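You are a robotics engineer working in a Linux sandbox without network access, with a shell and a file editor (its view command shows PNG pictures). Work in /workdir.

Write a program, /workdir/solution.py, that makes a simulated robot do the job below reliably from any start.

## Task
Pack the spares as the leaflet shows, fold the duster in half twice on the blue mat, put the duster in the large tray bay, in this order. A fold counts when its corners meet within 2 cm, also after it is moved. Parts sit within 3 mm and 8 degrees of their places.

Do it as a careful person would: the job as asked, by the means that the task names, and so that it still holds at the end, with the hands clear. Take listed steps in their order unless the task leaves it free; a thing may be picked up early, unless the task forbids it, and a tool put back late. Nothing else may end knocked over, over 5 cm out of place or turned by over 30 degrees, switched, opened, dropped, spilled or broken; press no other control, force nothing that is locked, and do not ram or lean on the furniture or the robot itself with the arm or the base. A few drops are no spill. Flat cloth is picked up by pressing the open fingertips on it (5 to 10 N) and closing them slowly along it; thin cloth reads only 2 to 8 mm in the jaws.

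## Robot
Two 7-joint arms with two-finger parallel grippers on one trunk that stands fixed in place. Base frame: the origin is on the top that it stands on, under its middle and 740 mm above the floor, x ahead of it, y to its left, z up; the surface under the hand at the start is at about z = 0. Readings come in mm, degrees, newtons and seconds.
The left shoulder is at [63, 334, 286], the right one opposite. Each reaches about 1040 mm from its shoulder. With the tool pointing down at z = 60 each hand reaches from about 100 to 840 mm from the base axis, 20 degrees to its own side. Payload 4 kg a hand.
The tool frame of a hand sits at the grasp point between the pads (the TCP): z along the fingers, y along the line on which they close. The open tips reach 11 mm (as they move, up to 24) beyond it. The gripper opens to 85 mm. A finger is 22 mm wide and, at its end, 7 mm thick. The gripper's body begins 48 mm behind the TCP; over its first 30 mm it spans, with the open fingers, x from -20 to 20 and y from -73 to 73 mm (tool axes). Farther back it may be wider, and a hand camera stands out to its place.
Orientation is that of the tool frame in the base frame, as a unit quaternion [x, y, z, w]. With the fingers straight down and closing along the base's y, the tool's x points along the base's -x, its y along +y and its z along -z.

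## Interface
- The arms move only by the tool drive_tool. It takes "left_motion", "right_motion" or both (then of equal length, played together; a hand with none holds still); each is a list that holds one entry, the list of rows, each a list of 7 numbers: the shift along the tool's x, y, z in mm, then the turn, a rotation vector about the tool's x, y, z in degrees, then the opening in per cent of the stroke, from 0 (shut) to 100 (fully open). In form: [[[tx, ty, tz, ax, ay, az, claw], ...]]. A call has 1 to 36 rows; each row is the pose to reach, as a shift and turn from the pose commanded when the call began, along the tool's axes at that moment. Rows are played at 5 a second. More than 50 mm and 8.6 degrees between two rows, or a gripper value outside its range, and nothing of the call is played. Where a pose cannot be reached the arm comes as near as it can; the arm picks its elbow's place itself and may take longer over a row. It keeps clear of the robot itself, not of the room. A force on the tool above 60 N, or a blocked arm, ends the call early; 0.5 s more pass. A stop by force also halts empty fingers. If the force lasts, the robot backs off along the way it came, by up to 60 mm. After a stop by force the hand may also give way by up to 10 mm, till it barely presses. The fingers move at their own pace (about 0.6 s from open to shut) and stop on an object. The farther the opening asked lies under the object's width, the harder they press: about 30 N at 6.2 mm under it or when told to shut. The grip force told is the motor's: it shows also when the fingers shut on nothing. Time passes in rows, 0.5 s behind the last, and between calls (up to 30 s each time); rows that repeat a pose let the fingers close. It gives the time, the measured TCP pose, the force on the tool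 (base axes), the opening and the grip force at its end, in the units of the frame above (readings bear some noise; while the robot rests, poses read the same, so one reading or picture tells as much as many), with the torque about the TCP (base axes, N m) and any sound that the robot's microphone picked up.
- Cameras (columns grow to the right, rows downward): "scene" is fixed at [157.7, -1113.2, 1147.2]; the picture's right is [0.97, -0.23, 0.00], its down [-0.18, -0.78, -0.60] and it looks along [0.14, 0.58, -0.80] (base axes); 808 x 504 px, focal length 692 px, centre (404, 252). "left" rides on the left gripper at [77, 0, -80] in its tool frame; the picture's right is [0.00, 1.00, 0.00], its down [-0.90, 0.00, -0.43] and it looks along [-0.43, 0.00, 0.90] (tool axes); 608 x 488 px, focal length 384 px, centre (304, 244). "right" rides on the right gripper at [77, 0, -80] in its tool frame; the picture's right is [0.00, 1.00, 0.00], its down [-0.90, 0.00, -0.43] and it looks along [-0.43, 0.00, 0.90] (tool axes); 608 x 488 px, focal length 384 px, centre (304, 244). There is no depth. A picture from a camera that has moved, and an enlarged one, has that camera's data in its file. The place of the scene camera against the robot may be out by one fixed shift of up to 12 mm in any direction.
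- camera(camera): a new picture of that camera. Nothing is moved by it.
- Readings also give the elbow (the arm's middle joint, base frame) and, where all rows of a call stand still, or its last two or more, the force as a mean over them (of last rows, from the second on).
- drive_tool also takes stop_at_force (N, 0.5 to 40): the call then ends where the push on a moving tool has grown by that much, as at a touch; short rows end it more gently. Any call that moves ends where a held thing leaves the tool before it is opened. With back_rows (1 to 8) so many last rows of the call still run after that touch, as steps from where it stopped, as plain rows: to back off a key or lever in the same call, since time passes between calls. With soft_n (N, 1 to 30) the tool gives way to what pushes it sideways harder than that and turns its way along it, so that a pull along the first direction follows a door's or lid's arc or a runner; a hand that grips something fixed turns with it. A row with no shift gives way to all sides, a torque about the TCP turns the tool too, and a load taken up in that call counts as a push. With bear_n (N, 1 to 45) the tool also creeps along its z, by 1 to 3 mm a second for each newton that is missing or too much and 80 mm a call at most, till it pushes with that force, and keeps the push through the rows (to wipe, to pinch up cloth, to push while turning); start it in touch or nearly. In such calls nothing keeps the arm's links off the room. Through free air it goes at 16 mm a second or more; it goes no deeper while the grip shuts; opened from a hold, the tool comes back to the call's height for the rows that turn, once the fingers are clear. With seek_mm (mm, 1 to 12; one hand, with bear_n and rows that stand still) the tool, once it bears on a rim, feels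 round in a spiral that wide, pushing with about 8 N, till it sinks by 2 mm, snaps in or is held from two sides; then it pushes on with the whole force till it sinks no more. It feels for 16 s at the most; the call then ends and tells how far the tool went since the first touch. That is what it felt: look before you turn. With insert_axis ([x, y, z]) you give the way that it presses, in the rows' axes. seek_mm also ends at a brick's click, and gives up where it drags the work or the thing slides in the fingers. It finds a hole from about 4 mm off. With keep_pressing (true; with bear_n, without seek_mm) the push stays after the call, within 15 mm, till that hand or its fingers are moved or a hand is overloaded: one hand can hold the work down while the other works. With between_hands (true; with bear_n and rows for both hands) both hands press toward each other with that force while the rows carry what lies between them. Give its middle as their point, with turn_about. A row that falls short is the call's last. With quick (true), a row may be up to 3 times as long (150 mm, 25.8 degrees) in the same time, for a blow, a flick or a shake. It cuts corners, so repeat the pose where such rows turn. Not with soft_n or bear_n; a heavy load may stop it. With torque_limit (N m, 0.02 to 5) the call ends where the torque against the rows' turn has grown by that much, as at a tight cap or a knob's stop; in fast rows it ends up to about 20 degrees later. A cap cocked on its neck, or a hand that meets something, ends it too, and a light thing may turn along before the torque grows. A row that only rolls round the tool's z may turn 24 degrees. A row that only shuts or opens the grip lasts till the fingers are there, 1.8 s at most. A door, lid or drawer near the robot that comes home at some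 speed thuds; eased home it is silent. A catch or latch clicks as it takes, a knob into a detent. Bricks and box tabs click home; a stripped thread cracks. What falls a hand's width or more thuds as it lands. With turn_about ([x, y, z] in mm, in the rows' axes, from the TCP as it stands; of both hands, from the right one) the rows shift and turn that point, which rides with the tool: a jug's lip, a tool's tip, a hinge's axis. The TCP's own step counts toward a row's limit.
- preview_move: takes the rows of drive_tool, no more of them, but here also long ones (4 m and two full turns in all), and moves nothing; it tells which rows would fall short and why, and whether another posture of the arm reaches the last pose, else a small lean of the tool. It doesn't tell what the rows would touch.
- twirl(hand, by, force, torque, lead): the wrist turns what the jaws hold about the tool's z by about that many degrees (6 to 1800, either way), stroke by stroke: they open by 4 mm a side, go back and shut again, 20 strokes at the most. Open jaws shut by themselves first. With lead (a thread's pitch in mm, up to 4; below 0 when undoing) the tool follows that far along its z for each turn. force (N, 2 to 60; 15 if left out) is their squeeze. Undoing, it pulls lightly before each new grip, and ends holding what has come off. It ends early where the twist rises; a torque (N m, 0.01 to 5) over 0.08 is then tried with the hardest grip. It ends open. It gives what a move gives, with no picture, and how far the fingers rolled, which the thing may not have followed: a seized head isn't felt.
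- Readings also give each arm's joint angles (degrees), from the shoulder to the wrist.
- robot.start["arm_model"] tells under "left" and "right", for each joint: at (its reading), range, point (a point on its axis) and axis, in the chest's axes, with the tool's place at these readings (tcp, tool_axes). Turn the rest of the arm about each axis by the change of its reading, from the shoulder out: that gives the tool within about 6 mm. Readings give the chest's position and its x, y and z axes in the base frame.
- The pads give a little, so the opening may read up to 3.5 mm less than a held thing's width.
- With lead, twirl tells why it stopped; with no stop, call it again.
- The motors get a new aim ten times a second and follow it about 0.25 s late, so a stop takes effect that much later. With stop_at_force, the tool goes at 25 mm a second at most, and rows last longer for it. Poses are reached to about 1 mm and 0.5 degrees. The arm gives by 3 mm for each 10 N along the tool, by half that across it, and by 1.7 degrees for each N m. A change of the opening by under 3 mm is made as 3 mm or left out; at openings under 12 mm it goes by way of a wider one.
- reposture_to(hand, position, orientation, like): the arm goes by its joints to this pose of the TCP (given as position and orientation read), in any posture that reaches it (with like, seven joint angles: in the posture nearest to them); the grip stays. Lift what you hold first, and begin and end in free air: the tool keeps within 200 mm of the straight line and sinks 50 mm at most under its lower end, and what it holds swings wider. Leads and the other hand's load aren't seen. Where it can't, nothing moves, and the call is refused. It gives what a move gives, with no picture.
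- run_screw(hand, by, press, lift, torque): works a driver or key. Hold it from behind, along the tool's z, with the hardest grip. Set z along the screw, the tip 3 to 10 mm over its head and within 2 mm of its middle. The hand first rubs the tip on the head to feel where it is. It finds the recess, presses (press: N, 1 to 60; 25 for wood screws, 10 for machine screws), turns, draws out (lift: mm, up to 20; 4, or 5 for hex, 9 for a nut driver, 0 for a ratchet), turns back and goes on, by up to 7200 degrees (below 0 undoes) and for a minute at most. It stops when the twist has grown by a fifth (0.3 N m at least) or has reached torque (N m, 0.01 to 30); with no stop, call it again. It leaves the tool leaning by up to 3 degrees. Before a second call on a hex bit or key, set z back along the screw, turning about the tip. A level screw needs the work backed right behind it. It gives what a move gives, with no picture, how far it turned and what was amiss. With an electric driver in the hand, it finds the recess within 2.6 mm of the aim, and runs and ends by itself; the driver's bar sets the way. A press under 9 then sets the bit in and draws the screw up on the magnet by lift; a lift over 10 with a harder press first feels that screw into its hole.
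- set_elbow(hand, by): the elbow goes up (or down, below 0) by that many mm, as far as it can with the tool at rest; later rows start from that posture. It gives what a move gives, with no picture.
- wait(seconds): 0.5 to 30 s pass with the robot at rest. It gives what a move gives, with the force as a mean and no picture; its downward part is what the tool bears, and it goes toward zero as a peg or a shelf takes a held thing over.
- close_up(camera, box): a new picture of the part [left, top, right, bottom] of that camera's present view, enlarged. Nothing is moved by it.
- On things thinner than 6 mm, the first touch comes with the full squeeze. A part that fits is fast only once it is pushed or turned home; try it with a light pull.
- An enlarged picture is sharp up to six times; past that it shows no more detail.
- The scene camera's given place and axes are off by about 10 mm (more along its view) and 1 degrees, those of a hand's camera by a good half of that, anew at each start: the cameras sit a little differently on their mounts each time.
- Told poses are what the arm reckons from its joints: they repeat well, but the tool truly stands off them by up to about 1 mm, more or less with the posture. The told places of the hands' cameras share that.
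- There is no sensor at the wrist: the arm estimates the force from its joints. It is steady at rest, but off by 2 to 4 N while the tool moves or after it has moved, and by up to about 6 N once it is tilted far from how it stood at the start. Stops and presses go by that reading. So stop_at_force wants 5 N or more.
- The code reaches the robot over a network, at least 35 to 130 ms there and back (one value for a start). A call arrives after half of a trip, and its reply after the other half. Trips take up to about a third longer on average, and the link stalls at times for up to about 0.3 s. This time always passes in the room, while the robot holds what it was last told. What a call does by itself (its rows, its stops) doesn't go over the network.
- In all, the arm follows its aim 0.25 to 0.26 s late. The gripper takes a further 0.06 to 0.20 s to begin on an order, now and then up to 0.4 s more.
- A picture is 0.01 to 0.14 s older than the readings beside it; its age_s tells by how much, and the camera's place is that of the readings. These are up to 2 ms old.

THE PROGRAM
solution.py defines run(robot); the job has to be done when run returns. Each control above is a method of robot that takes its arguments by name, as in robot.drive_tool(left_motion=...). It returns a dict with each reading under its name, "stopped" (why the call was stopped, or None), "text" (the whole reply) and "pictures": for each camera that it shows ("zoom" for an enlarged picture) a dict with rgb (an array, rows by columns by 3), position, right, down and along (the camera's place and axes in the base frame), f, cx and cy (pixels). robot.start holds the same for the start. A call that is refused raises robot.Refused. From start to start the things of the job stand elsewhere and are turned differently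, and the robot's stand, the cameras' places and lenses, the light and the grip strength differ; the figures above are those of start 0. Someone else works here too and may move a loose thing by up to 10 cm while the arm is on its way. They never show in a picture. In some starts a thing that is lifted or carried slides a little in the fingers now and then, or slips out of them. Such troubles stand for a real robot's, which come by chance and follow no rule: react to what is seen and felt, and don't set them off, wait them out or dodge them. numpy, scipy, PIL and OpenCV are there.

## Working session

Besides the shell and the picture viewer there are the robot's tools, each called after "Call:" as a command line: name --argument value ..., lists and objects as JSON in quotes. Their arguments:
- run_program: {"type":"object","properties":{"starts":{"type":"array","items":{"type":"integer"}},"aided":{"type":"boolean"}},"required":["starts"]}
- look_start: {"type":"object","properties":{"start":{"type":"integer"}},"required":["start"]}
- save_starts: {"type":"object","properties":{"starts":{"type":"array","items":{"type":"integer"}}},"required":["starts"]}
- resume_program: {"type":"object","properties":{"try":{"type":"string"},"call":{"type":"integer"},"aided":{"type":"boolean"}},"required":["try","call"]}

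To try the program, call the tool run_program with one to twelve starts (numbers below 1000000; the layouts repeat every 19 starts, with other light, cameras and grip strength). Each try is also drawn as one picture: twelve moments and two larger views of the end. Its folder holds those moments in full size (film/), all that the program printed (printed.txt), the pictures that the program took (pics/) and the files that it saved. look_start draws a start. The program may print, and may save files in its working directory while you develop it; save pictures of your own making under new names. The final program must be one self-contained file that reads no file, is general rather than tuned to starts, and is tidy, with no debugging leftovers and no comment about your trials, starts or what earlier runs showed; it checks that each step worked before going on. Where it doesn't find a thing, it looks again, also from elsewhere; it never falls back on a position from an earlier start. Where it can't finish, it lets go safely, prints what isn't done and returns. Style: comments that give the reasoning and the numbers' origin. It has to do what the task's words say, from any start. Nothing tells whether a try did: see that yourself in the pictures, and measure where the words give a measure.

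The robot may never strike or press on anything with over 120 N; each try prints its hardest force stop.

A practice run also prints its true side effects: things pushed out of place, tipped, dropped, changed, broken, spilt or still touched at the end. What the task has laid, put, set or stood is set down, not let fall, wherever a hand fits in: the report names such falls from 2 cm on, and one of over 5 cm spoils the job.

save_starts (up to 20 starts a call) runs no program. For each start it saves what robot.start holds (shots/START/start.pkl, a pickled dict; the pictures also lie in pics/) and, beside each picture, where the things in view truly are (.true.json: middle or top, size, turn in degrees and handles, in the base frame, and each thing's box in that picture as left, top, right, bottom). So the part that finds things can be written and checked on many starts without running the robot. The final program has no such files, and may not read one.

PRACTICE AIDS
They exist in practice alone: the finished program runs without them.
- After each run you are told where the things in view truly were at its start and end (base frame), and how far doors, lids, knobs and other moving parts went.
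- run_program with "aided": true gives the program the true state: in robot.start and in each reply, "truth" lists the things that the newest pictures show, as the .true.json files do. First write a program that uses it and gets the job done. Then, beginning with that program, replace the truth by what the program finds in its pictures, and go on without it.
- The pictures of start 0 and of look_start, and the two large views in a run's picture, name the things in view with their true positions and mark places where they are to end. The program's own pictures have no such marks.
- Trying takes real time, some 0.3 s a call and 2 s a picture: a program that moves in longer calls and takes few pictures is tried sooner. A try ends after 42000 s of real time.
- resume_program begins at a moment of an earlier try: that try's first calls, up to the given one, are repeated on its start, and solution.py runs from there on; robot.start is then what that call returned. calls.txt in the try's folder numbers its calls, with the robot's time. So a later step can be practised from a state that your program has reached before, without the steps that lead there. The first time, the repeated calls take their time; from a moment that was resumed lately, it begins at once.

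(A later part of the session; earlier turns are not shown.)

```bash
cd /workdir; cat dev/src/z_run.py; sed -n 1,330p dev/src/g_fold.py
```

```text
# --------------------------------------------------------------------------- the job

PATIENCE = 7200.0   # seconds after which the duster is not begun again


def log(*words, show=False, snap=0, once=0):
    pass


def fold_and_stow(bench, packer):
    """Begin again from the open duster until it lies in the bay with its corners together. How the layers
    come to lie can't be corrected once they are stacked, since a finger on the top one drags others along."""
    folder, mishaps = Folder(bench), 0
    while bench.arms.now["time_s"] < PATIENCE and mishaps < 4:
        try:
            # The pictures give the corners' distance to about 2 mm. On the mat the fold has the benefit
            # of that doubt, since it is judged once more in the bay, where it has not.
            if folder.fold() < MEET + 2:
                packer.pack_all()   # also finds the tray anew
                if folder.stow() and folder.in_bay() and folder.apart("right", bench.tray(*BAY_CENTRE)) < MEET - 2:
                    return
            print("The duster is not folded neatly enough: beginning again.")
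        except (Trouble, bench.robot.Refused, cv2.error, ValueError) as trouble:   # the last two: an outline too odd to be fitted
            print(f"Beginning again: {trouble}.")
            mishaps += 1
            clear_hands(bench)
        log(" REDO", round(bench.arms.now["time_s"]))
    raise Trouble("it does not lie in the bay with its corners together")


def clear_hands(bench):
    """Set down whatever a hand still holds, and take both out of the way."""
    arms = bench.arms
    for hand in HANDS:
        if arms.gripping(hand):
            arms.touch(hand, max(arms.aim[hand].place[2] - 30, 1), 6)
            arms.jaws(3, **{hand: min(arms.width(hand) + 20, STROKE)})
        arms.lift(HOVER, hand)
    for hand in HANDS:
        bench.park(hand)


def run(robot):
    bench = Bench(robot)
    packer = Packer(bench)
    undone = "the spares are not packed, and the duster is not folded or put away"
    try:
        bench.get_bearings()
        packer.survey()
        packer.pack_all()
        undone = "the duster is not folded and put away"
        fold_and_stow(bench, packer)
        undone = "the spares are not all in place"
        if wrong := packer.misplaced():
            raise Trouble(f"the {wrong[0].name} has left its holder")
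        print("Done: the spares are packed, and the folded duster lies in the bay.")
    except (Trouble, robot.Refused) as trouble:
        print(f"Not done: {undone} ({trouble}).")
    clear_hands(bench)


# --------------------------------------------------------------------------- the duster

CLOTH_TOP = MAT_TOP + 2.0
# Mat coordinates that leave room for both hands between the trunk, the right arm's foot, the leaflet and the tray.
RIGHT_HEM, NEAR_HEM, FAR_HEM, OPEN_HEM = 160.0, -65.0, 205.0, 180.0
FOLDED = DUSTER / 2 + 3   # width across a fold: its two halves never lie quite flush
MEET = 20.0     # how near to each other the corners of a fold have to be
LAYER = 0.85    # thickness of the cloth under a pressing finger
PINCH = 45.0    # opening from which flat cloth is gathered
INSET = 18.0    # from a corner to the middle of the fingers that hold it
OTHER = {"left": "right", "right": "left"}
ABREAST, WIDEST = 195.0, 285.0   # least and greatest distance of the hands side by side


class Folder:
    """Spreads the duster, folds it and lays it in the bay."""

    def __init__(self, bench):
        self.bench, self.arms, self.mat = bench, bench.arms, bench.mat
        self.yaw = self.mat.yaw + 180   # jaws across the line between the hands, cameras toward the tray
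        self.sure = []                  # places known to be the cloth's own corners
        self.used = []                  # places where it was last held
        self.repeats = 1                # how often in a row it was held there
        self.drawn = None               # the way that it was last drawn over the mat

    # ---- looking

    def view_of(self, hand, place, height):
        """The outline from right above `place`. The camera is tipped so that it shows above the fingers."""
        pose = Pose.looking(at_height(place, 0) - self.mat.u * height * np.tan(np.radians(13)),
                            height / np.cos(np.radians(13)), self.yaw, 13)
        view = self.bench.look(hand, pose)
        if hand == "left" and self.arms.now["left_joint angles"][2] < -50:   # its elbow is swinging out toward the wall
            self.bench.park(hand)
        return Outline(view, CLOTH_TOP)

    def survey(self, place=None):
        """The whole outline, wherever the duster has got to."""
        mat = self.mat
        place = mat(0, 70) if place is None else place
        self.bench.park("right")
        for hand, place in (("left", place), ("left", mat(-120, 120)), ("right", mat(300, 0)), ("left", mat(20, 250))):
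            if hand == "right":
                self.bench.park("left")
            outline = self.view_of(hand, place, 540)
            if outline.area and not outline.whole and np.hypot(*(outline.middle - place)[:2]) > 40:
                outline = self.view_of(hand, outline.middle, 560)
            if outline.area:
                return outline
            self.bench.park(hand)
        raise Trouble("the duster was not found")

    # ---- taking hold

    def reach(self, hand, tips, yaw, gap=0.0, way=None):
        """The pose with the fingertips at `tips`, leaning toward `way` as much as the arm needs. By
        default that is along the fingers' width, so that both of them touch."""
        if way is None:
            way = heading(yaw) * np.sign(heading(yaw) @ (SHOULDER[hand] - tips))
        pose = Pose.of_tips(tips, yaw, 0 * UP, gap)
        for _ in range(3):
            pose = Pose.of_tips(tips, yaw, Pose(pose.place, yaw).eased(hand, way).lean, gap)
        return pose

    def strain(self, hand, grip):
        """How awkward a grip is, from 0 on; infinite if the hand would be too near the tray's walls or the leaflet."""
        (u, v), in_tray = self.mat.local(grip.place), self.bench.tray.local(grip.place)
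        lean = np.linalg.norm(grip.lean)
        clear = u < 188 and v < (220 if u > -20 else 300) or hand == "right" and np.all(abs(in_tray - BAY_CENTRE) < (72, 58))
        if not clear or lean > 36 or np.hypot(*grip.place[:2]) < 80:
            return np.inf
        return lean / 100 + max(abs(grip.yaw - 110) - 60, 0) / 200

    def corner_grip(self, hand, outline, corner, toward, inset=INSET):
        """Jaws across the hem that runs from this corner toward the other hand, the outer finger off the cloth."""
        hem = unit(sum(corner.edges)) if corner.angle < 60 else max(corner.edges, key=lambda edge: edge @ toward)
        hem = hem if hem @ toward > 0.7 else toward
        frame = Frame(corner.place, bearing(hem))
        along, across = frame.local(outline.points).T
        under = across[(abs(along - inset) < 8) & (abs(across) < 45)]
        side = np.sign(frame.v @ (outline.middle - corner.place))
        # 6 mm inside the hem; a tip that is narrower than the jaws is taken by its middle.
        if len(under) == 0:
            offset = 0.0
        elif np.ptp(under) > 6 and (abs(along - inset)[abs(across) < 45] < 2).sum() > 5 and np.ptp(under) < 34:
            offset = (under.max() + under.min()) / 2
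        else:
            offset = side * (np.percentile(side * under, 15) + 6)
        yaw = bearing(hem if hand == "left" else -hem) + 180
        return self.reach(hand, frame(inset, offset, CLOTH_TOP), 135 + wrap(yaw - 135), PINCH)

    def holding(self, *hands):
        return all(self.arms.gripping(hand) for hand in hands)

    def pinch(self, grips):
        """Press the open fingertips on the cloth and shut them slowly. The force that the arm
        reckons may be some newtons off, so a hand that stays empty tries again with more."""
        arms, empty = self.arms, list(grips)
        if not arms.go(**{hand: grip.shifted(85 * UP) for hand, grip in grips.items()}):
            return False
        for force in (7, 10):
            arms.go(15.0, **{hand: [arms.aim[hand].but(place=grips[hand].place + 18 * UP), grips[hand].shifted(18 * UP)] for hand in empty})
            for hand in 2 * empty:
                if arms.force(hand)[2] < force / 2:
                    arms.touch(hand, arms.aim[hand].place[2] - grips[hand].place[2] + 9)
            for _ in range(3):   # cloth that slides from under a finger ends the call, as if it had been dropped
                wide = max(map(arms.width, empty))
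                if wide < 13 or arms.play({hand: [arms.aim[hand].but(gap=gap) for gap in closing(wide)] for hand in empty}, bear_n=force):
                    break
            log("  pinched", *[(h[0], round(arms.measured(h).place[2]), arms.width(h)) for h in grips])
            if not (empty := [hand for hand in grips if not self.holding(hand)]):
                return True
        return False

    def let_go(self, *hands, gap=36.0):
        self.arms.jaws(3, **{hand: gap for hand in hands})
        self.arms.lift(130, *hands, step=15.0)

    def ready(self):
        """Poses from which the hands can get to any grips side by side."""
        return {"left": Pose(self.mat(-80, 100, 220), self.yaw), "right": Pose(self.mat(160, 100, 220), self.yaw)}

    def abreast(self, us, path):
        """Poses that take the fingertips of the hands, each at its u, along a path of (v, z)."""
        return {hand: [self.reach(hand, self.mat(u, v, z), self.yaw, way=-self.mat.v) for v, z in path] for hand, u in us.items()}

    def track(self, us, path, step=20.0):
        return self.arms.go(step, -self.mat.v, **self.abreast(us, path))

    def raising(self, grips, us, z):
        """Poses from two grips up to the height z over the mat's middle. The hands swing round each
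        other, since on straight lines they could come too close."""
        starts = {hand: grip.shifted(60 * UP).but(gap=0.0) for hand, grip in grips.items()}
        ends = self.abreast(us, [(100, z)])
        rows = {hand: [starts[hand]] for hand in HANDS}
        for t in (0.25, 0.5, 0.75, 1.0):
            left, right = (starts[hand].toward(ends[hand][0], t) for hand in HANDS)
            line = right.place - left.place
            apart = unit(line) * max(us["right"] - us["left"] - np.linalg.norm(line), 0) / 2
            rows["left"].append(left.shifted(-apart).eased("left"))
            rows["right"].append(right.shifted(apart).eased("right"))
        return rows

    @staticmethod
    def stations(grips, beyond):
        """The hands' u that keep their distance, with `beyond` mm of cloth outside the right one."""
        span = min(np.hypot(*(grips["right"].place - grips["left"].place)[:2]), WIDEST)
        return {"left": RIGHT_HEM - beyond - span, "right": RIGHT_HEM - beyond}

    # ---- spreading

    def rate(self, corner):
        return corner.clean + 0.2 * (corner.angle < 100) + 0.4 * corner.among(self.sure) - 0.3 * self.repeats * corner.among(self.used)

    def best_pair(self, outline):
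        """The two places most likely to be the ends of one hem, and the grips for them; None if there are none."""
        plans, longest = [], DUSTER + 30 if outline.area > 0.6 * DUSTER ** 2 else np.inf   # opposite corners would halve it
        for left, right in outline.pairs():
            span = np.linalg.norm(right.place - left.place)
            toward = unit(right.place - left.place)
            # The arms can cross only a little. Two doubled corners would just keep the folds between them.
            if ABREAST + 2 * INSET < span < longest and toward[1] < 0.5 and max(left.clean, right.clean) > 0.55:
                # A grip creases the corner beside it. Once the duster is open, they are taken as far off as there is room for.
                inset = min((span - ABREAST) / 2, 2 * INSET if outline.area > 0.85 * DUSTER ** 2 else INSET)
                grips = {"left": self.corner_grip("left", outline, left, toward, inset),
                         "right": self.corner_grip("right", outline, right, -toward, inset)}
                merit = self.rate(left) + self.rate(right) - sum(self.strain(*g) for g in grips.items())
                merit += (span < DUSTER + 15) * (0.3 + 0.5 * outline.straight(left.place, right.place))
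                if outline.area > 0.85 * DUSTER ** 2:   # from the far side it is laid out best, with the fingers plumb
                    merit += 0.4 * (min(self.mat.local(c.place)[1] for c in (left, right)) > 130)
                plans.append((merit, (left, right), grips, inset + right.short))
        for merit, pair, grips, overhang in sorted((p for p in plans if p[0] > -np.inf), key=lambda plan: -plan[0])[:8]:
            up = self.raising(grips, self.stations(grips, overhang), 290)
            if self.arms.can({hand: [self.ready()[hand], grip.shifted(85 * UP), grip] + up[hand] for hand, grip in grips.items()}):
                log(" pair", merit, *[c.clean for c in pair], *[c.short for c in pair], *[self.mat.local(g.place) for g in grips.values()],
                    *[round(g.yaw) for g in grips.values()], np.linalg.norm(grips["right"].lean))
                return pair, grips, overhang
            log(" cannot", merit, *[self.mat.local(g.place) for g in grips.values()])
        return None

    def lay_out(self, beyond, onward, stretch=False, flap=0.0):
        """Hang the duster from both hands and lay it out toward the far (1) or near (-1) side of the mat.
        It is held `beyond` mm from its right side, and `flap` mm farther in than at its hem."""
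        mat, arms = self.mat, self.arms
        us = self.stations(arms.aim, beyond)
        arms.go(25.0, **self.raising(arms.aim, us, 290))
        if not self.holding(*HANDS):
            return self.go_on_singly()
        room = us["left"] - (us["right"] - WIDEST)
        if stretch and room > 15:
            # A stop at 5 N comes some 15 mm after the cloth is taut, as the arms give.
            arms.go(5.0, left=arms.aim["left"].shifted(-room * mat.u), stop_at_force=5)
            us["left"] = min(us["left"], mat.local(arms.aim["left"].place)[0] + 15)
            log("  taut", us["right"] - us["left"], arms.now["stopped"] and "stop", arms.force("left") @ mat.u)
        first, last = (NEAR_HEM - 22, FAR_HEM - 22) if onward > 0 else (FAR_HEM + 5, NEAR_HEM + 8)
        # Some 245 mm hang below the fingers. The hands go a little farther than that, so that it ends up taut.
        for path, step in (([(first, 290), (first, 262 - flap)], 25.0), ([(last - (70 + flap) * onward, 70), (last - flap * onward, 12)], 15.0)):
            if not self.holding(*HANDS) or not self.track(us, path, step):
                return self.go_on_singly()
        log("  held", arms.width("left"), arms.width("right"))
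        self.let_go(*HANDS)
        self.used = [mat(us["left"] - INSET, last + 15 * onward), mat(RIGHT_HEM, last + 15 * onward)]
        self.drawn = onward * mat.v

    def go_on_singly(self):
        """One of two hands has lost the duster: the other still has to lay it down."""
        hand = max(HANDS, key=self.arms.width)
        log("  singly", hand, self.arms.width(hand))
        self.let_go(OTHER[hand])
        self.bench.park(OTHER[hand])
        if self.holding(hand):
            self.trail(hand)
        self.let_go(hand)

    def hang_out(self, outline, turn_over, pair, grips, overhang):
        """Take it at two places and lay it out anew."""
        left, right = (corner.place for corner in pair)
        # It leaves the jaws cleanly only if it trails on the side where it lay when they took it. That matters
        # when these are surely its corners; if not, it is laid outward, where its next ones are best reached.
        onward = -1 if np.cross(right - left, outline.middle - left)[2] > 0 else 1
        onward = -onward if turn_over else onward if min(map(self.rate, pair)) > 0.6 else 1
        log("  flip" if turn_over else "  same", onward)
        self.arms.go(**self.ready())
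        self.repeats = self.repeats + 1 if all(c.among(self.used) for c in pair) else 1
        self.sure, self.used = [], [left, right]
        if self.pinch(grips):
            self.lay_out(overhang, onward, stretch=not outline.straight(left, right))
        else:
            self.let_go(*HANDS)

    def drag_out(self, outline):
        """Begin afresh: hang the duster from one hand, by its top layer and near one of its own corners.
        On the tray's smooth floor a pinch takes all layers, so from there it is only brought back, with those corners trailing."""
        plans, in_tray = [], np.all(abs(self.bench.tray.local(outline.middle)) < TRAY_HALF)
        for corner in outline.corners():
            inward = unit(sum(corner.edges))
            merit = self.rate(corner) + corner.among(self.sure)
            if in_tray and self.sure:
                merit = np.linalg.norm(corner.place - self.sure[0]) / 100
            for hand in HANDS:
                for depth in (40, 70):
                    grip = self.reach(hand, corner.place + depth * inward, 135 + wrap(bearing(inward) - 45, 180), PINCH)
                    plans.append((merit - self.strain(hand, grip) - (hand == "right") - depth / 30, hand, grip, corner))
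        for merit, hand, grip, corner in sorted(plans, key=lambda plan: -plan[0]):
            self.bench.park(OTHER[hand])
            if merit > -np.inf and self.arms.can({hand: [grip.shifted(85 * UP), grip]}):
                log(" drag", hand, self.mat.local(grip.place), grip.yaw)
                self.sure, self.used = [], [corner.place]
                if not (self.pinch({hand: grip}) and self.trail(hand, 270 if in_tray else 400)):
                    self.let_go(hand)
                return
        raise Trouble("the duster lies where it can't be picked up")

    def trail(self, hand, z=400):
        """Draw the duster out along the mat, from hanging at the height z. What trails farthest is a corner. Hung from that
        as well, it shows the next corners. True if it has been let go."""
        mat, arms = self.mat, self.arms
        start, end = (mat(130, 60, 365), mat(-140, 180, 40)) if hand == "left" else (mat(-90, 130, z), mat(150, 110, 40))
        arms.lift(250 if hand == "left" else z, hand, step=25.0)
        for place, step in ((start, 25.0), (end, 20.0)):
            if self.holding(hand):
                arms.go(step, **{hand: Pose(place, self.yaw)})
        self.used, self.drawn = [], unit(at_height(end - start, 0))
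        if hand == "right" or not self.holding(hand):
            return False
        outline = self.view_tail()
        tail = min(outline.corners() if outline.area else [], key=lambda c: c.place @ self.drawn, default=None)
        if tail is None:
            return False
        grip = self.corner_grip("right", outline, tail, unit(at_height(end - tail.place, 0)))
        log(" tail", mat.local(grip.place), grip.yaw, np.linalg.norm(grip.lean))
        if np.hypot(*(grip.place - end)[:2]) < ABREAST - 20 or self.strain("right", grip) == np.inf or not arms.can(
                {"right": [grip.shifted(85 * UP), grip]}):
            return False
        if not self.pinch({"right": grip}):
            self.let_go("right")
            return False
        self.lay_out(INSET, 1, stretch=True)
        self.sure = self.used[1:]
        return True

    def view_tail(self):
        return Outline(self.bench.look("right", Pose.looking(self.mat(20, 100), 420, self.yaw, 20)), CLOTH_TOP)

    def lies_flat(self, outline, limit):
        """Its corners, if it lies open and nothing is amiss by `limit`."""
        quad = outline.quad(self.mat.yaw)
        short, bulge = outline.misfit(quad)
        log(" flat?", outline.area / DUSTER ** 2, lengths(quad), short, bulge, once=1)
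        amiss = max(*short, bulge - 12, *abs(lengths(quad) - DUSTER - 1) - 3)
        return quad if outline.whole and outline.area > 0.88 * DUSTER ** 2 and amiss < limit else None

    def straighten(self, outline):
        """Of a duster that lies open but for its corners: get those out. Each mend has the shortfalls that it suits,
        for corners that are curled up and for others: working outward would only roll a tuck farther under."""
        for mend, curled, other in ((self.sweep_out, (15, 45), (0, 0)), (self.roll_out, (8, 45), (8, TUCK)),
                                    (self.untuck, (0, 0), (9, 21)), (self.roll_out, (9, 45), (9, TUCK))):
            if (quad := self.lies_flat(outline, 45)) is None:
                break
            faults = []
            for k, short in enumerate(outline.misfit(quad)[0]):
                least, most = curled if outline.curled(quad[k], short) else other
                if least <= short < most:
                    faults.append((quad[k], outward(quad, k), short))
                elif mend == self.untuck and short < 9 and self.drawn is not None:   # the hem that was held may be tucked under as a whole
                    for j in (k ^ 1, 3 - k):
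                        way, lack = unit(quad[k] - quad[j]), DUSTER + 1 - np.linalg.norm(quad[k] - quad[j])
                        if way @ self.drawn > 0.8 and 11 < lack < 30:
                            faults.append((quad[k] + 20 * unit(quad[j ^ 2] - quad[k]), way, max(lack, 14)))
            for fault in faults:
                mend(*fault, 1)
            outline = self.survey(quad.mean(axis=0)) if faults else outline
        return outline

    def part_tails(self, outline):
        """Doubled over, it trails two corners, one on the other, just where a finger has to press. Draw the
        upper one back; or, if that turns out to be the longer one, farther out. Gives the new outline."""
        tail = outline.farthest(-self.drawn)
        inward = unit(at_height(outline.middle - tail, 0))
        self.draw(tail + 68 * inward, 45 * inward, 2)
        outline = self.survey()
        if ((shorter := outline.farthest(-self.drawn)) - tail) @ inward > 12:
            self.draw(shorter + 35 * inward, -75 * inward, 2)
            outline = self.survey()
        return outline

    def spread(self):
        """Lay the duster out again and again, each time by its best corners, until it lies flat.
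```

```bash
cd /workdir && sed -n 330,650p dev/src/g_fold.py
```

```text
        """Lay the duster out again and again, each time by its best corners, until it lies flat.
        Gives its corners and outline, or None."""
        best, stale = 0.7, 2   # heaped or folded, it is first hung from one hand
        for rounds in range(12):
            outline = self.straighten(self.survey())
            # Each new grip creases it too, so a fault that stays is put up with in the end.
            if (quad := self.lies_flat(outline, min(8 + 0.7 * rounds, 14))) is not None:
                return quad, outline
            open_part = outline.area / DUSTER ** 2
            if self.drawn is not None:   # what trails farthest lies farthest from the hands, and of a square that is a corner
                outline = self.part_tails(outline) if 0.33 < open_part < 0.6 else outline
                self.sure, self.drawn = self.sure + [outline.farthest(-self.drawn)], None
            best, stale = (open_part, 0) if open_part > best + 0.08 else (best, stale + 1)
            if stale < (5 if best > 0.8 and open_part > 0.55 else 2) and (plan := self.best_pair(outline)) is not None:
                quad = self.lies_flat(outline, 45)   # turned over, a tuck becomes a curl, which a finger can reach
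                self.hang_out(outline, quad is not None and outline.tucked(quad), *plan)
            else:
                self.drag_out(outline)
                best, stale = 0.0, 0
        return None

    # ---- smoothing

    def pressing(self, hand, place, yaw, layers, height):
        """The pose of the shut fingers at this height over where they would press that many layers flat."""
        in_tray = np.all(abs(self.bench.tray.local(place)) < TRAY_HALF)
        floor = TRAY_FLOOR if in_tray else MAT_TOP * (abs(self.mat.local(place)).max() < MAT_HALF + 6)
        lean = np.linalg.norm(self.reach(hand, at_height(place, floor), yaw, way=-self.mat.v).lean)
        touch = floor + LAYER * layers + 7 * np.sin(np.radians(lean))   # leaning, they touch with an edge
        return self.reach(hand, at_height(place, touch + height), yaw, way=-self.mat.v)

    def work(self, way, poses, step, *yaws):
        """With whichever hand can, and its jaws along `way` if it can: go through poses(hand, yaw), the first
        and last of which are in free air."""
        square = sorted((y for y in bearing(way) + (-90, 90, 270, 450) if -25 < y < 295), key=lambda y: abs(y - 130))
        for hand in HANDS:
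            for yaw in (*square, *yaws):
                rows = poses(hand, yaw)
                if self.strain(hand, rows[len(rows) // 2]) == np.inf:
                    continue
                self.bench.park(OTHER[hand])
                # On the near side the hand is under the other arm, and has to come out before it can rise.
                above, after = rows[0].shifted(45 * UP), rows[-1].shifted(45 * UP)
                out = after.shifted(max(70 - self.mat.local(after.place)[1], 0) * self.mat.v)
                if self.arms.can({hand: [above, rows[2], rows[-2], after, out]}):
                    self.arms.go(**{hand: [above, rows[0]]})
                    self.arms.go(step, -self.mat.v, **{hand: rows[1:]})
                    self.arms.go(**{hand: [after, out]})
                    return
        log("  no stroke")

    def stroke(self, origin, way, layers, path, step):
        """Take the shut fingers of either hand along a path of (distance from `origin` along `way`, height).
        The arm gives 3 mm at 10 N, so that a height of -1 presses lightly and one of -3 firmly."""
        path = (path[0][0], 25), *path, (path[-1][0], 25)
        self.work(way, lambda hand, yaw: [self.pressing(hand, origin + d * way, yaw, layers, z) for d, z in path], step, self.yaw)

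    def roll_out(self, corner, way, short, layers):
        """Pat toward a corner in low hops. The hops lift a dog-ear over, and the pats take out its crease.
        A plain stroke would not do: the cloth clings to the fingers and pleats ahead of them."""
        reach = max(2 * short + 15, 37)
        stops, hop = np.linspace(-reach, -4, int(reach / 12) + 1, retstep=True)
        path = [(d + ahead, z) for d in stops for ahead, z in ((0, 6), (0, 2), (0, -3), (0, -3), (0, 2.5), (hop / 2, 6))]
        self.stroke(corner, way, layers, path[:-1], 8.0)
        log("  rolled", short, snap=1)

    def pat(self, start, end, count, layers):
        """Press straight down at so many places from `start` to `end`."""
        stops = np.linspace(0, np.linalg.norm(end - start), count)
        self.stroke(start, unit(end - start), layers, [(d, z) for d in stops for z in (25, 8, -3, -3, 25)][1:-1], 20.0)
        log("  patted", snap=1)

    def smooth(self, pin, way, layers, above):
        """Hold the cloth down at `pin` with one finger and spread the other along `way`, that far `above` it.
        5 mm above, it rolls out a hem that lies curled back; lower, it irons a fold."""
        path = [(14, 25), (14, 4), *((gap, -2) for gap in np.linspace(14, STROKE, 13)), (STROKE, -2), (STROKE, 25)]
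        self.work(way, lambda hand, yaw: [astride(at_height(pin, MAT_TOP + LAYER * layers + z), way, yaw, gap, above) for gap, z in path], 11.0)
        log("  smoothed", snap=1)

    def sweep_out(self, corner, way, short, layers):
        """Roll out a large curl, which would rather push the whole duster along than open."""
        self.smooth(corner - max(2 * short + 30, 92) * way, way, layers, 5.0)

    def untuck(self, corner, way, short, layers):
        """Press on a corner that is tucked under and draw it inward: its tip clings to what is below and comes
        out behind the fingers. Then step back onto the tip and draw it out to its place."""
        on, off = -0.9 * short - 7, -2.9 * short - 11
        self.stroke(corner, way, layers, [(on, 2), (on, -1), (on, -1), (off, -1), (off, -1), (off, 5), (off + short, 5),
                                          (off + short, -2), (off + short, -2), (-7, -1), (-7, -3), (-7, -3)], 4.0)
        log("  untucked", short, snap=1)

    def draw(self, start, way, layers):
        """Move the top layer by one finger. The others stay, as the mat holds better than cloth on cloth."""
        by = np.linalg.norm(way)
        self.stroke(start, way / by, layers, [(0, 8), (0, 2), (0, -1), (0, -1), (by, -1), (by, -1)], 8.0)

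    def corner(self, hand, quad, k):
        """A close look at the right (0) or left (1) open corner of a stack: where the top layer's corner
        is, and the one that shows farthest from it."""
        self.bench.park(OTHER[hand])
        frame = Frame(quad[k], bearing(outward(quad, k)) - 45)
        view = self.bench.look(hand, Pose.looking(frame(-50, -20) if k else frame(-38, -38), 230, self.yaw + 45 + 45 * k, 19))
        top, other = (frame(*p) for p in layers_at(view, frame))
        log("  corner", k, self.mat.local(quad[k]), self.mat.local(top), self.mat.local(other), snap=view)
        return top, other

    # ---- folding

    def midway(self, outline, quad, k):
        """The place on the open duster's midline that is 35 mm from its right (0) or left (1) side."""
        frame = Frame((quad[k] + quad[3 - k]) / 2 + 35 * unit(quad[1 - k] - quad[k]), bearing(quad[k] - quad[3 - k]))
        x, y = frame.local(outline.points).T
        far, near = (np.median(x[(abs(y) < 25) & (side * x > 100)]) for side in (1, -1))
        # Half of what it lacks in length there is creased up at the hem that was last held.
        creased = 0 if self.drawn is None else round(self.drawn @ frame.u) * max(DUSTER + 1 - far + near, 0) / 2
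        return frame((far + near + creased) / 2, 0, CLOTH_TOP)

    def fold_once(self, quad, outline):
        """Lift it by its midline, so that both halves hang equally long, and lay them toward the near side."""
        right, left = (self.midway(outline, quad, k) for k in (0, 1))
        yaw = 135 + wrap(bearing(right - left) + 45)
        self.arms.go(**self.ready())
        if self.pinch({"left": self.reach("left", left, yaw, PINCH), "right": self.reach("right", right, yaw, PINCH)}):
            us = self.stations(self.arms.aim, 28)
            self.arms.go(15.0, **self.raising(self.arms.aim, us, 166))
            self.track(us, [(FAR_HEM, 166)])
            # The hems are swept along the mat before they bear weight, so that none of them is left curled ahead.
            self.track(us, [(FAR_HEM - 5, 128), (160, 114), (115, 85), (70, 40), (35, 12)], 12.0)
            log("  held", self.arms.width("left"), self.arms.width("right"))
        self.let_go(*HANDS, gap=34.0)

    def unfold(self, quad, tops):
        """Open the half-folded duster again: pinch the top layer alone, with both fingers inside its corners `tops`."""
        hem = Frame((quad[0] + quad[1]) / 2, bearing(quad[0] - quad[1]))
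        grips = {hand: self.reach(hand, hem(u, np.clip(hem.local(top)[1], -35, 0) - 32, CLOTH_TOP + 2), 135 + wrap(hem.yaw + 45), PINCH)
                 for hand, u, top in zip(("right", "left"), (100, -100), tops)}
        if all(self.strain(*grip) < np.inf for grip in grips.items()):
            log(" unfold")
            self.arms.go(**self.ready())
            if self.pinch(grips):
                self.lay_out(35, 1, flap=20)
            else:
                self.let_go(*HANDS)

    def take_edge(self, hand, edge, inward, yaw, layers, depths, draw=0.0, ease=0):
        """Take all layers at an edge, where a pinch would gather only the top one. One finger presses on them and
        draws the top layer inward by `draw`. Then the other comes down on the mat and shoves the edge up to the
        first. From the opening `ease` on they stop pressing, so that a thick arch is not crushed into pleats.
        Gives at which of the `depths` from the edge they are held, or None."""
        arms, high = self.arms, LAYER * layers

        def pose(inner, gap, level, z):   # the hand rolls so that the outer finger is on that level
            tips = at_height(edge, MAT_TOP + (high + level) / 2 + z) + (inner - max(gap, 8) / 2) * inward
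            return Pose.of_tips(tips, yaw, np.degrees((high - level) / (max(gap, 14) + 7)) * inward, gap)
        # The outer finger starts 10 mm off the edge, and is 20 thick at the height of the tray's rim.
        if self.bench.tray.local(edge)[0] > -TRAY_HALF[0] - 34:
            return None
        self.bench.park(OTHER[hand])
        for depth in depths:   # enough for the layers to arch up between the fingers
            wide = min(depth + 10, STROKE)
            down = [pose(depth - draw, wide - draw, 5 * (draw > 0), z) for z in (60, 10, 3, -1, -1)]
            shut = [pose(depth, gap, 0, -1.8) for gap in (wide, *closing(wide))]
            if not arms.can({hand: [down[0], down[-1], shut[-1]]}):
                log("  no take")
                return None
            arms.go(**{hand: down[0]})
            arms.go(8.0, **{hand: down[1:]})
            if draw > 0:
                arms.go(**{hand: [pose(depth - d, wide - d, 5, -1) for d in (*np.arange(draw, 3, -4), 0, 0)]})
            if ease:
                arms.play({hand: [p for p in shut if p.gap >= ease + 3] + [pose(depth, ease, 0, -1.8)] * 2}, bear_n=10)
                log("  arched", snap=1)
                arms.play({hand: [pose(depth - (ease - max(gap, 8)) / 2, gap, 0, z) for gap, z in easing(ease)]})
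            else:
                arms.play({hand: shut}, bear_n=10)
            arms.go(3.0, **{hand: [arms.aim[hand].but(gap=0.0).shifted(4 * UP)] * 5})
            log("  taken", depth, draw, arms.width(hand), snap=1)
            # The top layer alone, doubled, reads 2 mm. A kink that stands across the jaws keeps them from the inner layers.
            if 2.2 < arms.width(hand) < (99 if ease or depth == depths[-1] else 7.5):
                return depth
            arms.go(**{hand: [pose(depth, gap, 0, 0) for gap in (14, 25, 40, 55, wide)]})
            arms.lift(110, hand)
            draw = 0.0
        return None

    def fold_twice(self, outline, quad, shift):
        """Turn the right end over onto the left one like a page. The top layer's corners lie `shift` to the
        right of the bottom one's. False if it wasn't got hold of."""
        arms, share = self.arms, 0.63   # held nearer the open side, which would otherwise trail behind
        start, end = quad[:2] + (1 - share) * DUSTER / 2 * np.cross(unit(quad[0] - quad[1]), UP)
        along = unit(end - start)
        start, yaw = outline.edge(start, along), self.yaw - 90 + wrap(bearing(along) - self.yaw)
        if (depth := self.take_edge("left", start, along, yaw, 2, (61, 74, 67), max(19 + share * shift, 0))) is None:
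            return False
        held, hinge = arms.aim["left"].but(gap=0.0), at_height((start + end) / 2, 0)
        radius = (end - start) @ along / 2 - depth + 15   # the arch that is held takes that much with it
        # The fingers lean over with the page as far as the trunk lets them, so that the hem flops outward when they open.
        for lean in (35, 20, 5):
            arc = [Pose.of_tips(hinge - radius * np.cos(np.pi * t) * along + (8 + 10 * t + 0.8 * radius * np.sin(np.pi * t)) * UP,
                                yaw, -lean * t * along, 0.0) for t in np.linspace(0, 1, 9)[2:]]
            out = arc[-1].but(lean=-lean / 2 * along, gap=24.0)
            away = [out.shifted(45 * along + 2 * UP), out.shifted(50 * along + 60 * UP)]
            if arms.can({"left": [arc[-1].but(gap=24.0), *away]}):
                break
        arms.go(8.0, left=[held.shifted(3 * along + 15 * UP), held.shifted(18 * along + 40 * UP)])
        arms.go(12.0, left=arc)
        arms.jaws(2, left=24.0)
        arms.go(6.0, left=away)
        log("  turned", lean, snap=1)
        for t in (0.62, 0.88):
            self.smooth(t * quad[1] + (1 - t) * quad[2] - (92 if depth < 70 else 118) * along, along, 4, 5.0)
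        return True

    def measure(self, hand, place, height=330, length=FOLDED, slack=(18, 18, 30, 30)):
        """Outline and corners of the folded duster, the open right and left ones first; no corners unless it is
        half its width by this length. Away from the open corner there is more slack, as a pleat does no harm there."""
        self.bench.park(OTHER[hand])
        outline = self.view_of(hand, place, height)
        if not outline.area:
            return outline, None
        quad = outline.quad(self.mat.yaw)
        log(" measure", lengths(quad), *outline.misfit(quad), outline.whole, snap=1)
        return outline, quad if np.all(abs(lengths(quad) - (length, FOLDED) * 2) < slack) else None

    def apart(self, hand, place):
        """How far the corners of the twice folded duster are from meeting."""
        outline, quad = self.measure(hand, place)
        if quad is None:
            return np.inf
        top, other = self.corner(hand, quad, 1)
        self.sure = [top]
        # A lower layer that falls short is hidden, but it leaves its other half longer than half the duster.
        # Across the first fold the stack is 5 mm wider anyway, as that fold's two halves never lie quite flush.
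        tip = outline.points[np.argsort(np.linalg.norm(outline.points - quad[1], axis=1))[:80]]
        excess = max(((tip - quad[k]) @ unit(quad[1] - quad[k])).max() - DUSTER / 2 - more for k, more in ((0, -1), (2, 4)))
        log(" APART", hand, np.linalg.norm(top - other), np.linalg.norm((top - quad[1])[:2]), 2 * excess, snap=1)
        return max(2 * excess, *(np.linalg.norm((top - p)[:2]) for p in (other, quad[1])))

    def fold(self):
        """Spread it and fold it twice. Gives how far its corners are from meeting."""
        if (flat := self.spread()) is None:
            return np.inf
        self.fold_once(*flat)
        self.sure, self.used, self.drawn = [], [], None
        for _ in range(3):
            outline, quad = self.measure("left", self.mat(30, 95), 500, DUSTER + 6, 35)
            if quad is None:
                break
            tops, others = map(np.array, zip(*(self.corner("left", quad, k) for k in (0, 1))))
            along = unit(quad[0] - quad[1])
            log(" HALF", *np.linalg.norm(tops - others, axis=1), (tops - others).sum(axis=0) @ along)
            if np.linalg.norm(tops - others, axis=1).max() > MEET or abs(lengths(quad) - (DUSTER + 6, FOLDED) * 2).max() > 18:
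                self.unfold(quad, tops)
                break
            if self.fold_twice(outline, quad, (tops - others).sum(axis=0) @ along):   # the bottom layer shows at one end only
                if (short := (self.corner("left", quad, 1)[0] - quad[1]) @ along) > 32:   # its hem still lies curled back
                    self.sweep_out(0.9 * quad[1] + 0.1 * quad[2], -along, short / 2, 4)
                return self.apart("left", (quad[1] + quad[2]) / 2 + DUSTER / 4 * along)
        return np.inf

    # ---- putting away

    def stow(self):
        """Take it by the second fold, which leaves its corners untouched, and lay it in the bay.
        False if it wasn't got hold of."""
        arms, tray = self.arms, self.bench.tray
        for _ in range(2):
            outline, quad = self.measure("left", self.mat(-45, 110))
            if quad is None:
                return False
            ahead = unit(quad[0] + quad[3] - quad[1] - quad[2])
            edge = outline.edge((quad[0] + quad[3]) / 2, -ahead)
            if depth := self.take_edge("right", edge, -ahead, 135 + wrap(bearing(ahead) - 45), 4, (77, 77, 67), ease=27):
                break
        else:
            return False

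        def pose(place, z, way, lean=20, gap=0.0):   # the fingers point back to the cloth that trails from them
            return Pose.of_tips(at_height(place, z), 135 + wrap(bearing(way) - 45), -lean * way, gap)
        start = edge - (depth - 4) * ahead
        gate = tray(-175, -35)
        way = unit(at_height(gate - start - 25 * ahead, 0))
        arms.go(10.0, right=[pose(start + 3 * ahead, 18, ahead, 15), pose(start + 25 * ahead, 40, unit(ahead + way))])
        arms.go(15.0, right=[pose(start + 25 * ahead + 50 * way, 45, way), pose(gate - 30 * way, 50, way), pose(gate, 60, unit(way + tray.u))])
        log("  gate", arms.width("right"), snap=1)
        path = ((-110, 62, 20), (-50, 56, 20), (0, 32, 20), (45, 12, 15))
        arms.go(12.0, right=[pose(tray(u, -64), z, tray.u, lean) for u, z, lean in path])
        log("  landed", arms.width("right"), snap=1)
        arms.jaws(3, right=40.0)
        arms.lift(120, "right")
        log("  opened", snap=1)
        self.pat(tray(25, -64), tray(60, -64), 3, 6)
        return True

    def in_bay(self):
        """Whether all of it lies within the bay's walls."""
        tray = self.bench.tray
        outline = self.view_of("right", tray(*BAY_CENTRE), 330)
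        return outline.area > 0 and np.all(abs(tray.local(outline.points) - BAY_CENTRE) < BAY_HALF)


def astride(pin, way, yaw, gap, above):
    """The pose with the outside of one fingertip at `pin`, and the other finger along `way`, that far `above` it."""
    lean = np.arcsin(above / (gap + 7))
    return Pose.of_tips(pin + (gap / 2 + 7) * (np.cos(lean) * way + np.sin(lean) * UP), yaw, np.degrees(lean) * way, gap)


def closing(wide):
    """Openings for a slow pinch. Under 12 mm each step would go by way of a wider one, so the last stretch is one step."""
    return [wide, wide, wide, *np.arange(wide - 4, 12.5, -4), 0, 0, 0]


def easing(gap):
    """Openings and rises by which pressing fingers come off the mat and shut on the ridge between them."""
    return (gap, 1), (gap, 3), (gap - 4, 4), ((gap + 9) / 2, 5), (13, 5), (0, 5), (0, 5), (0, 5)
```

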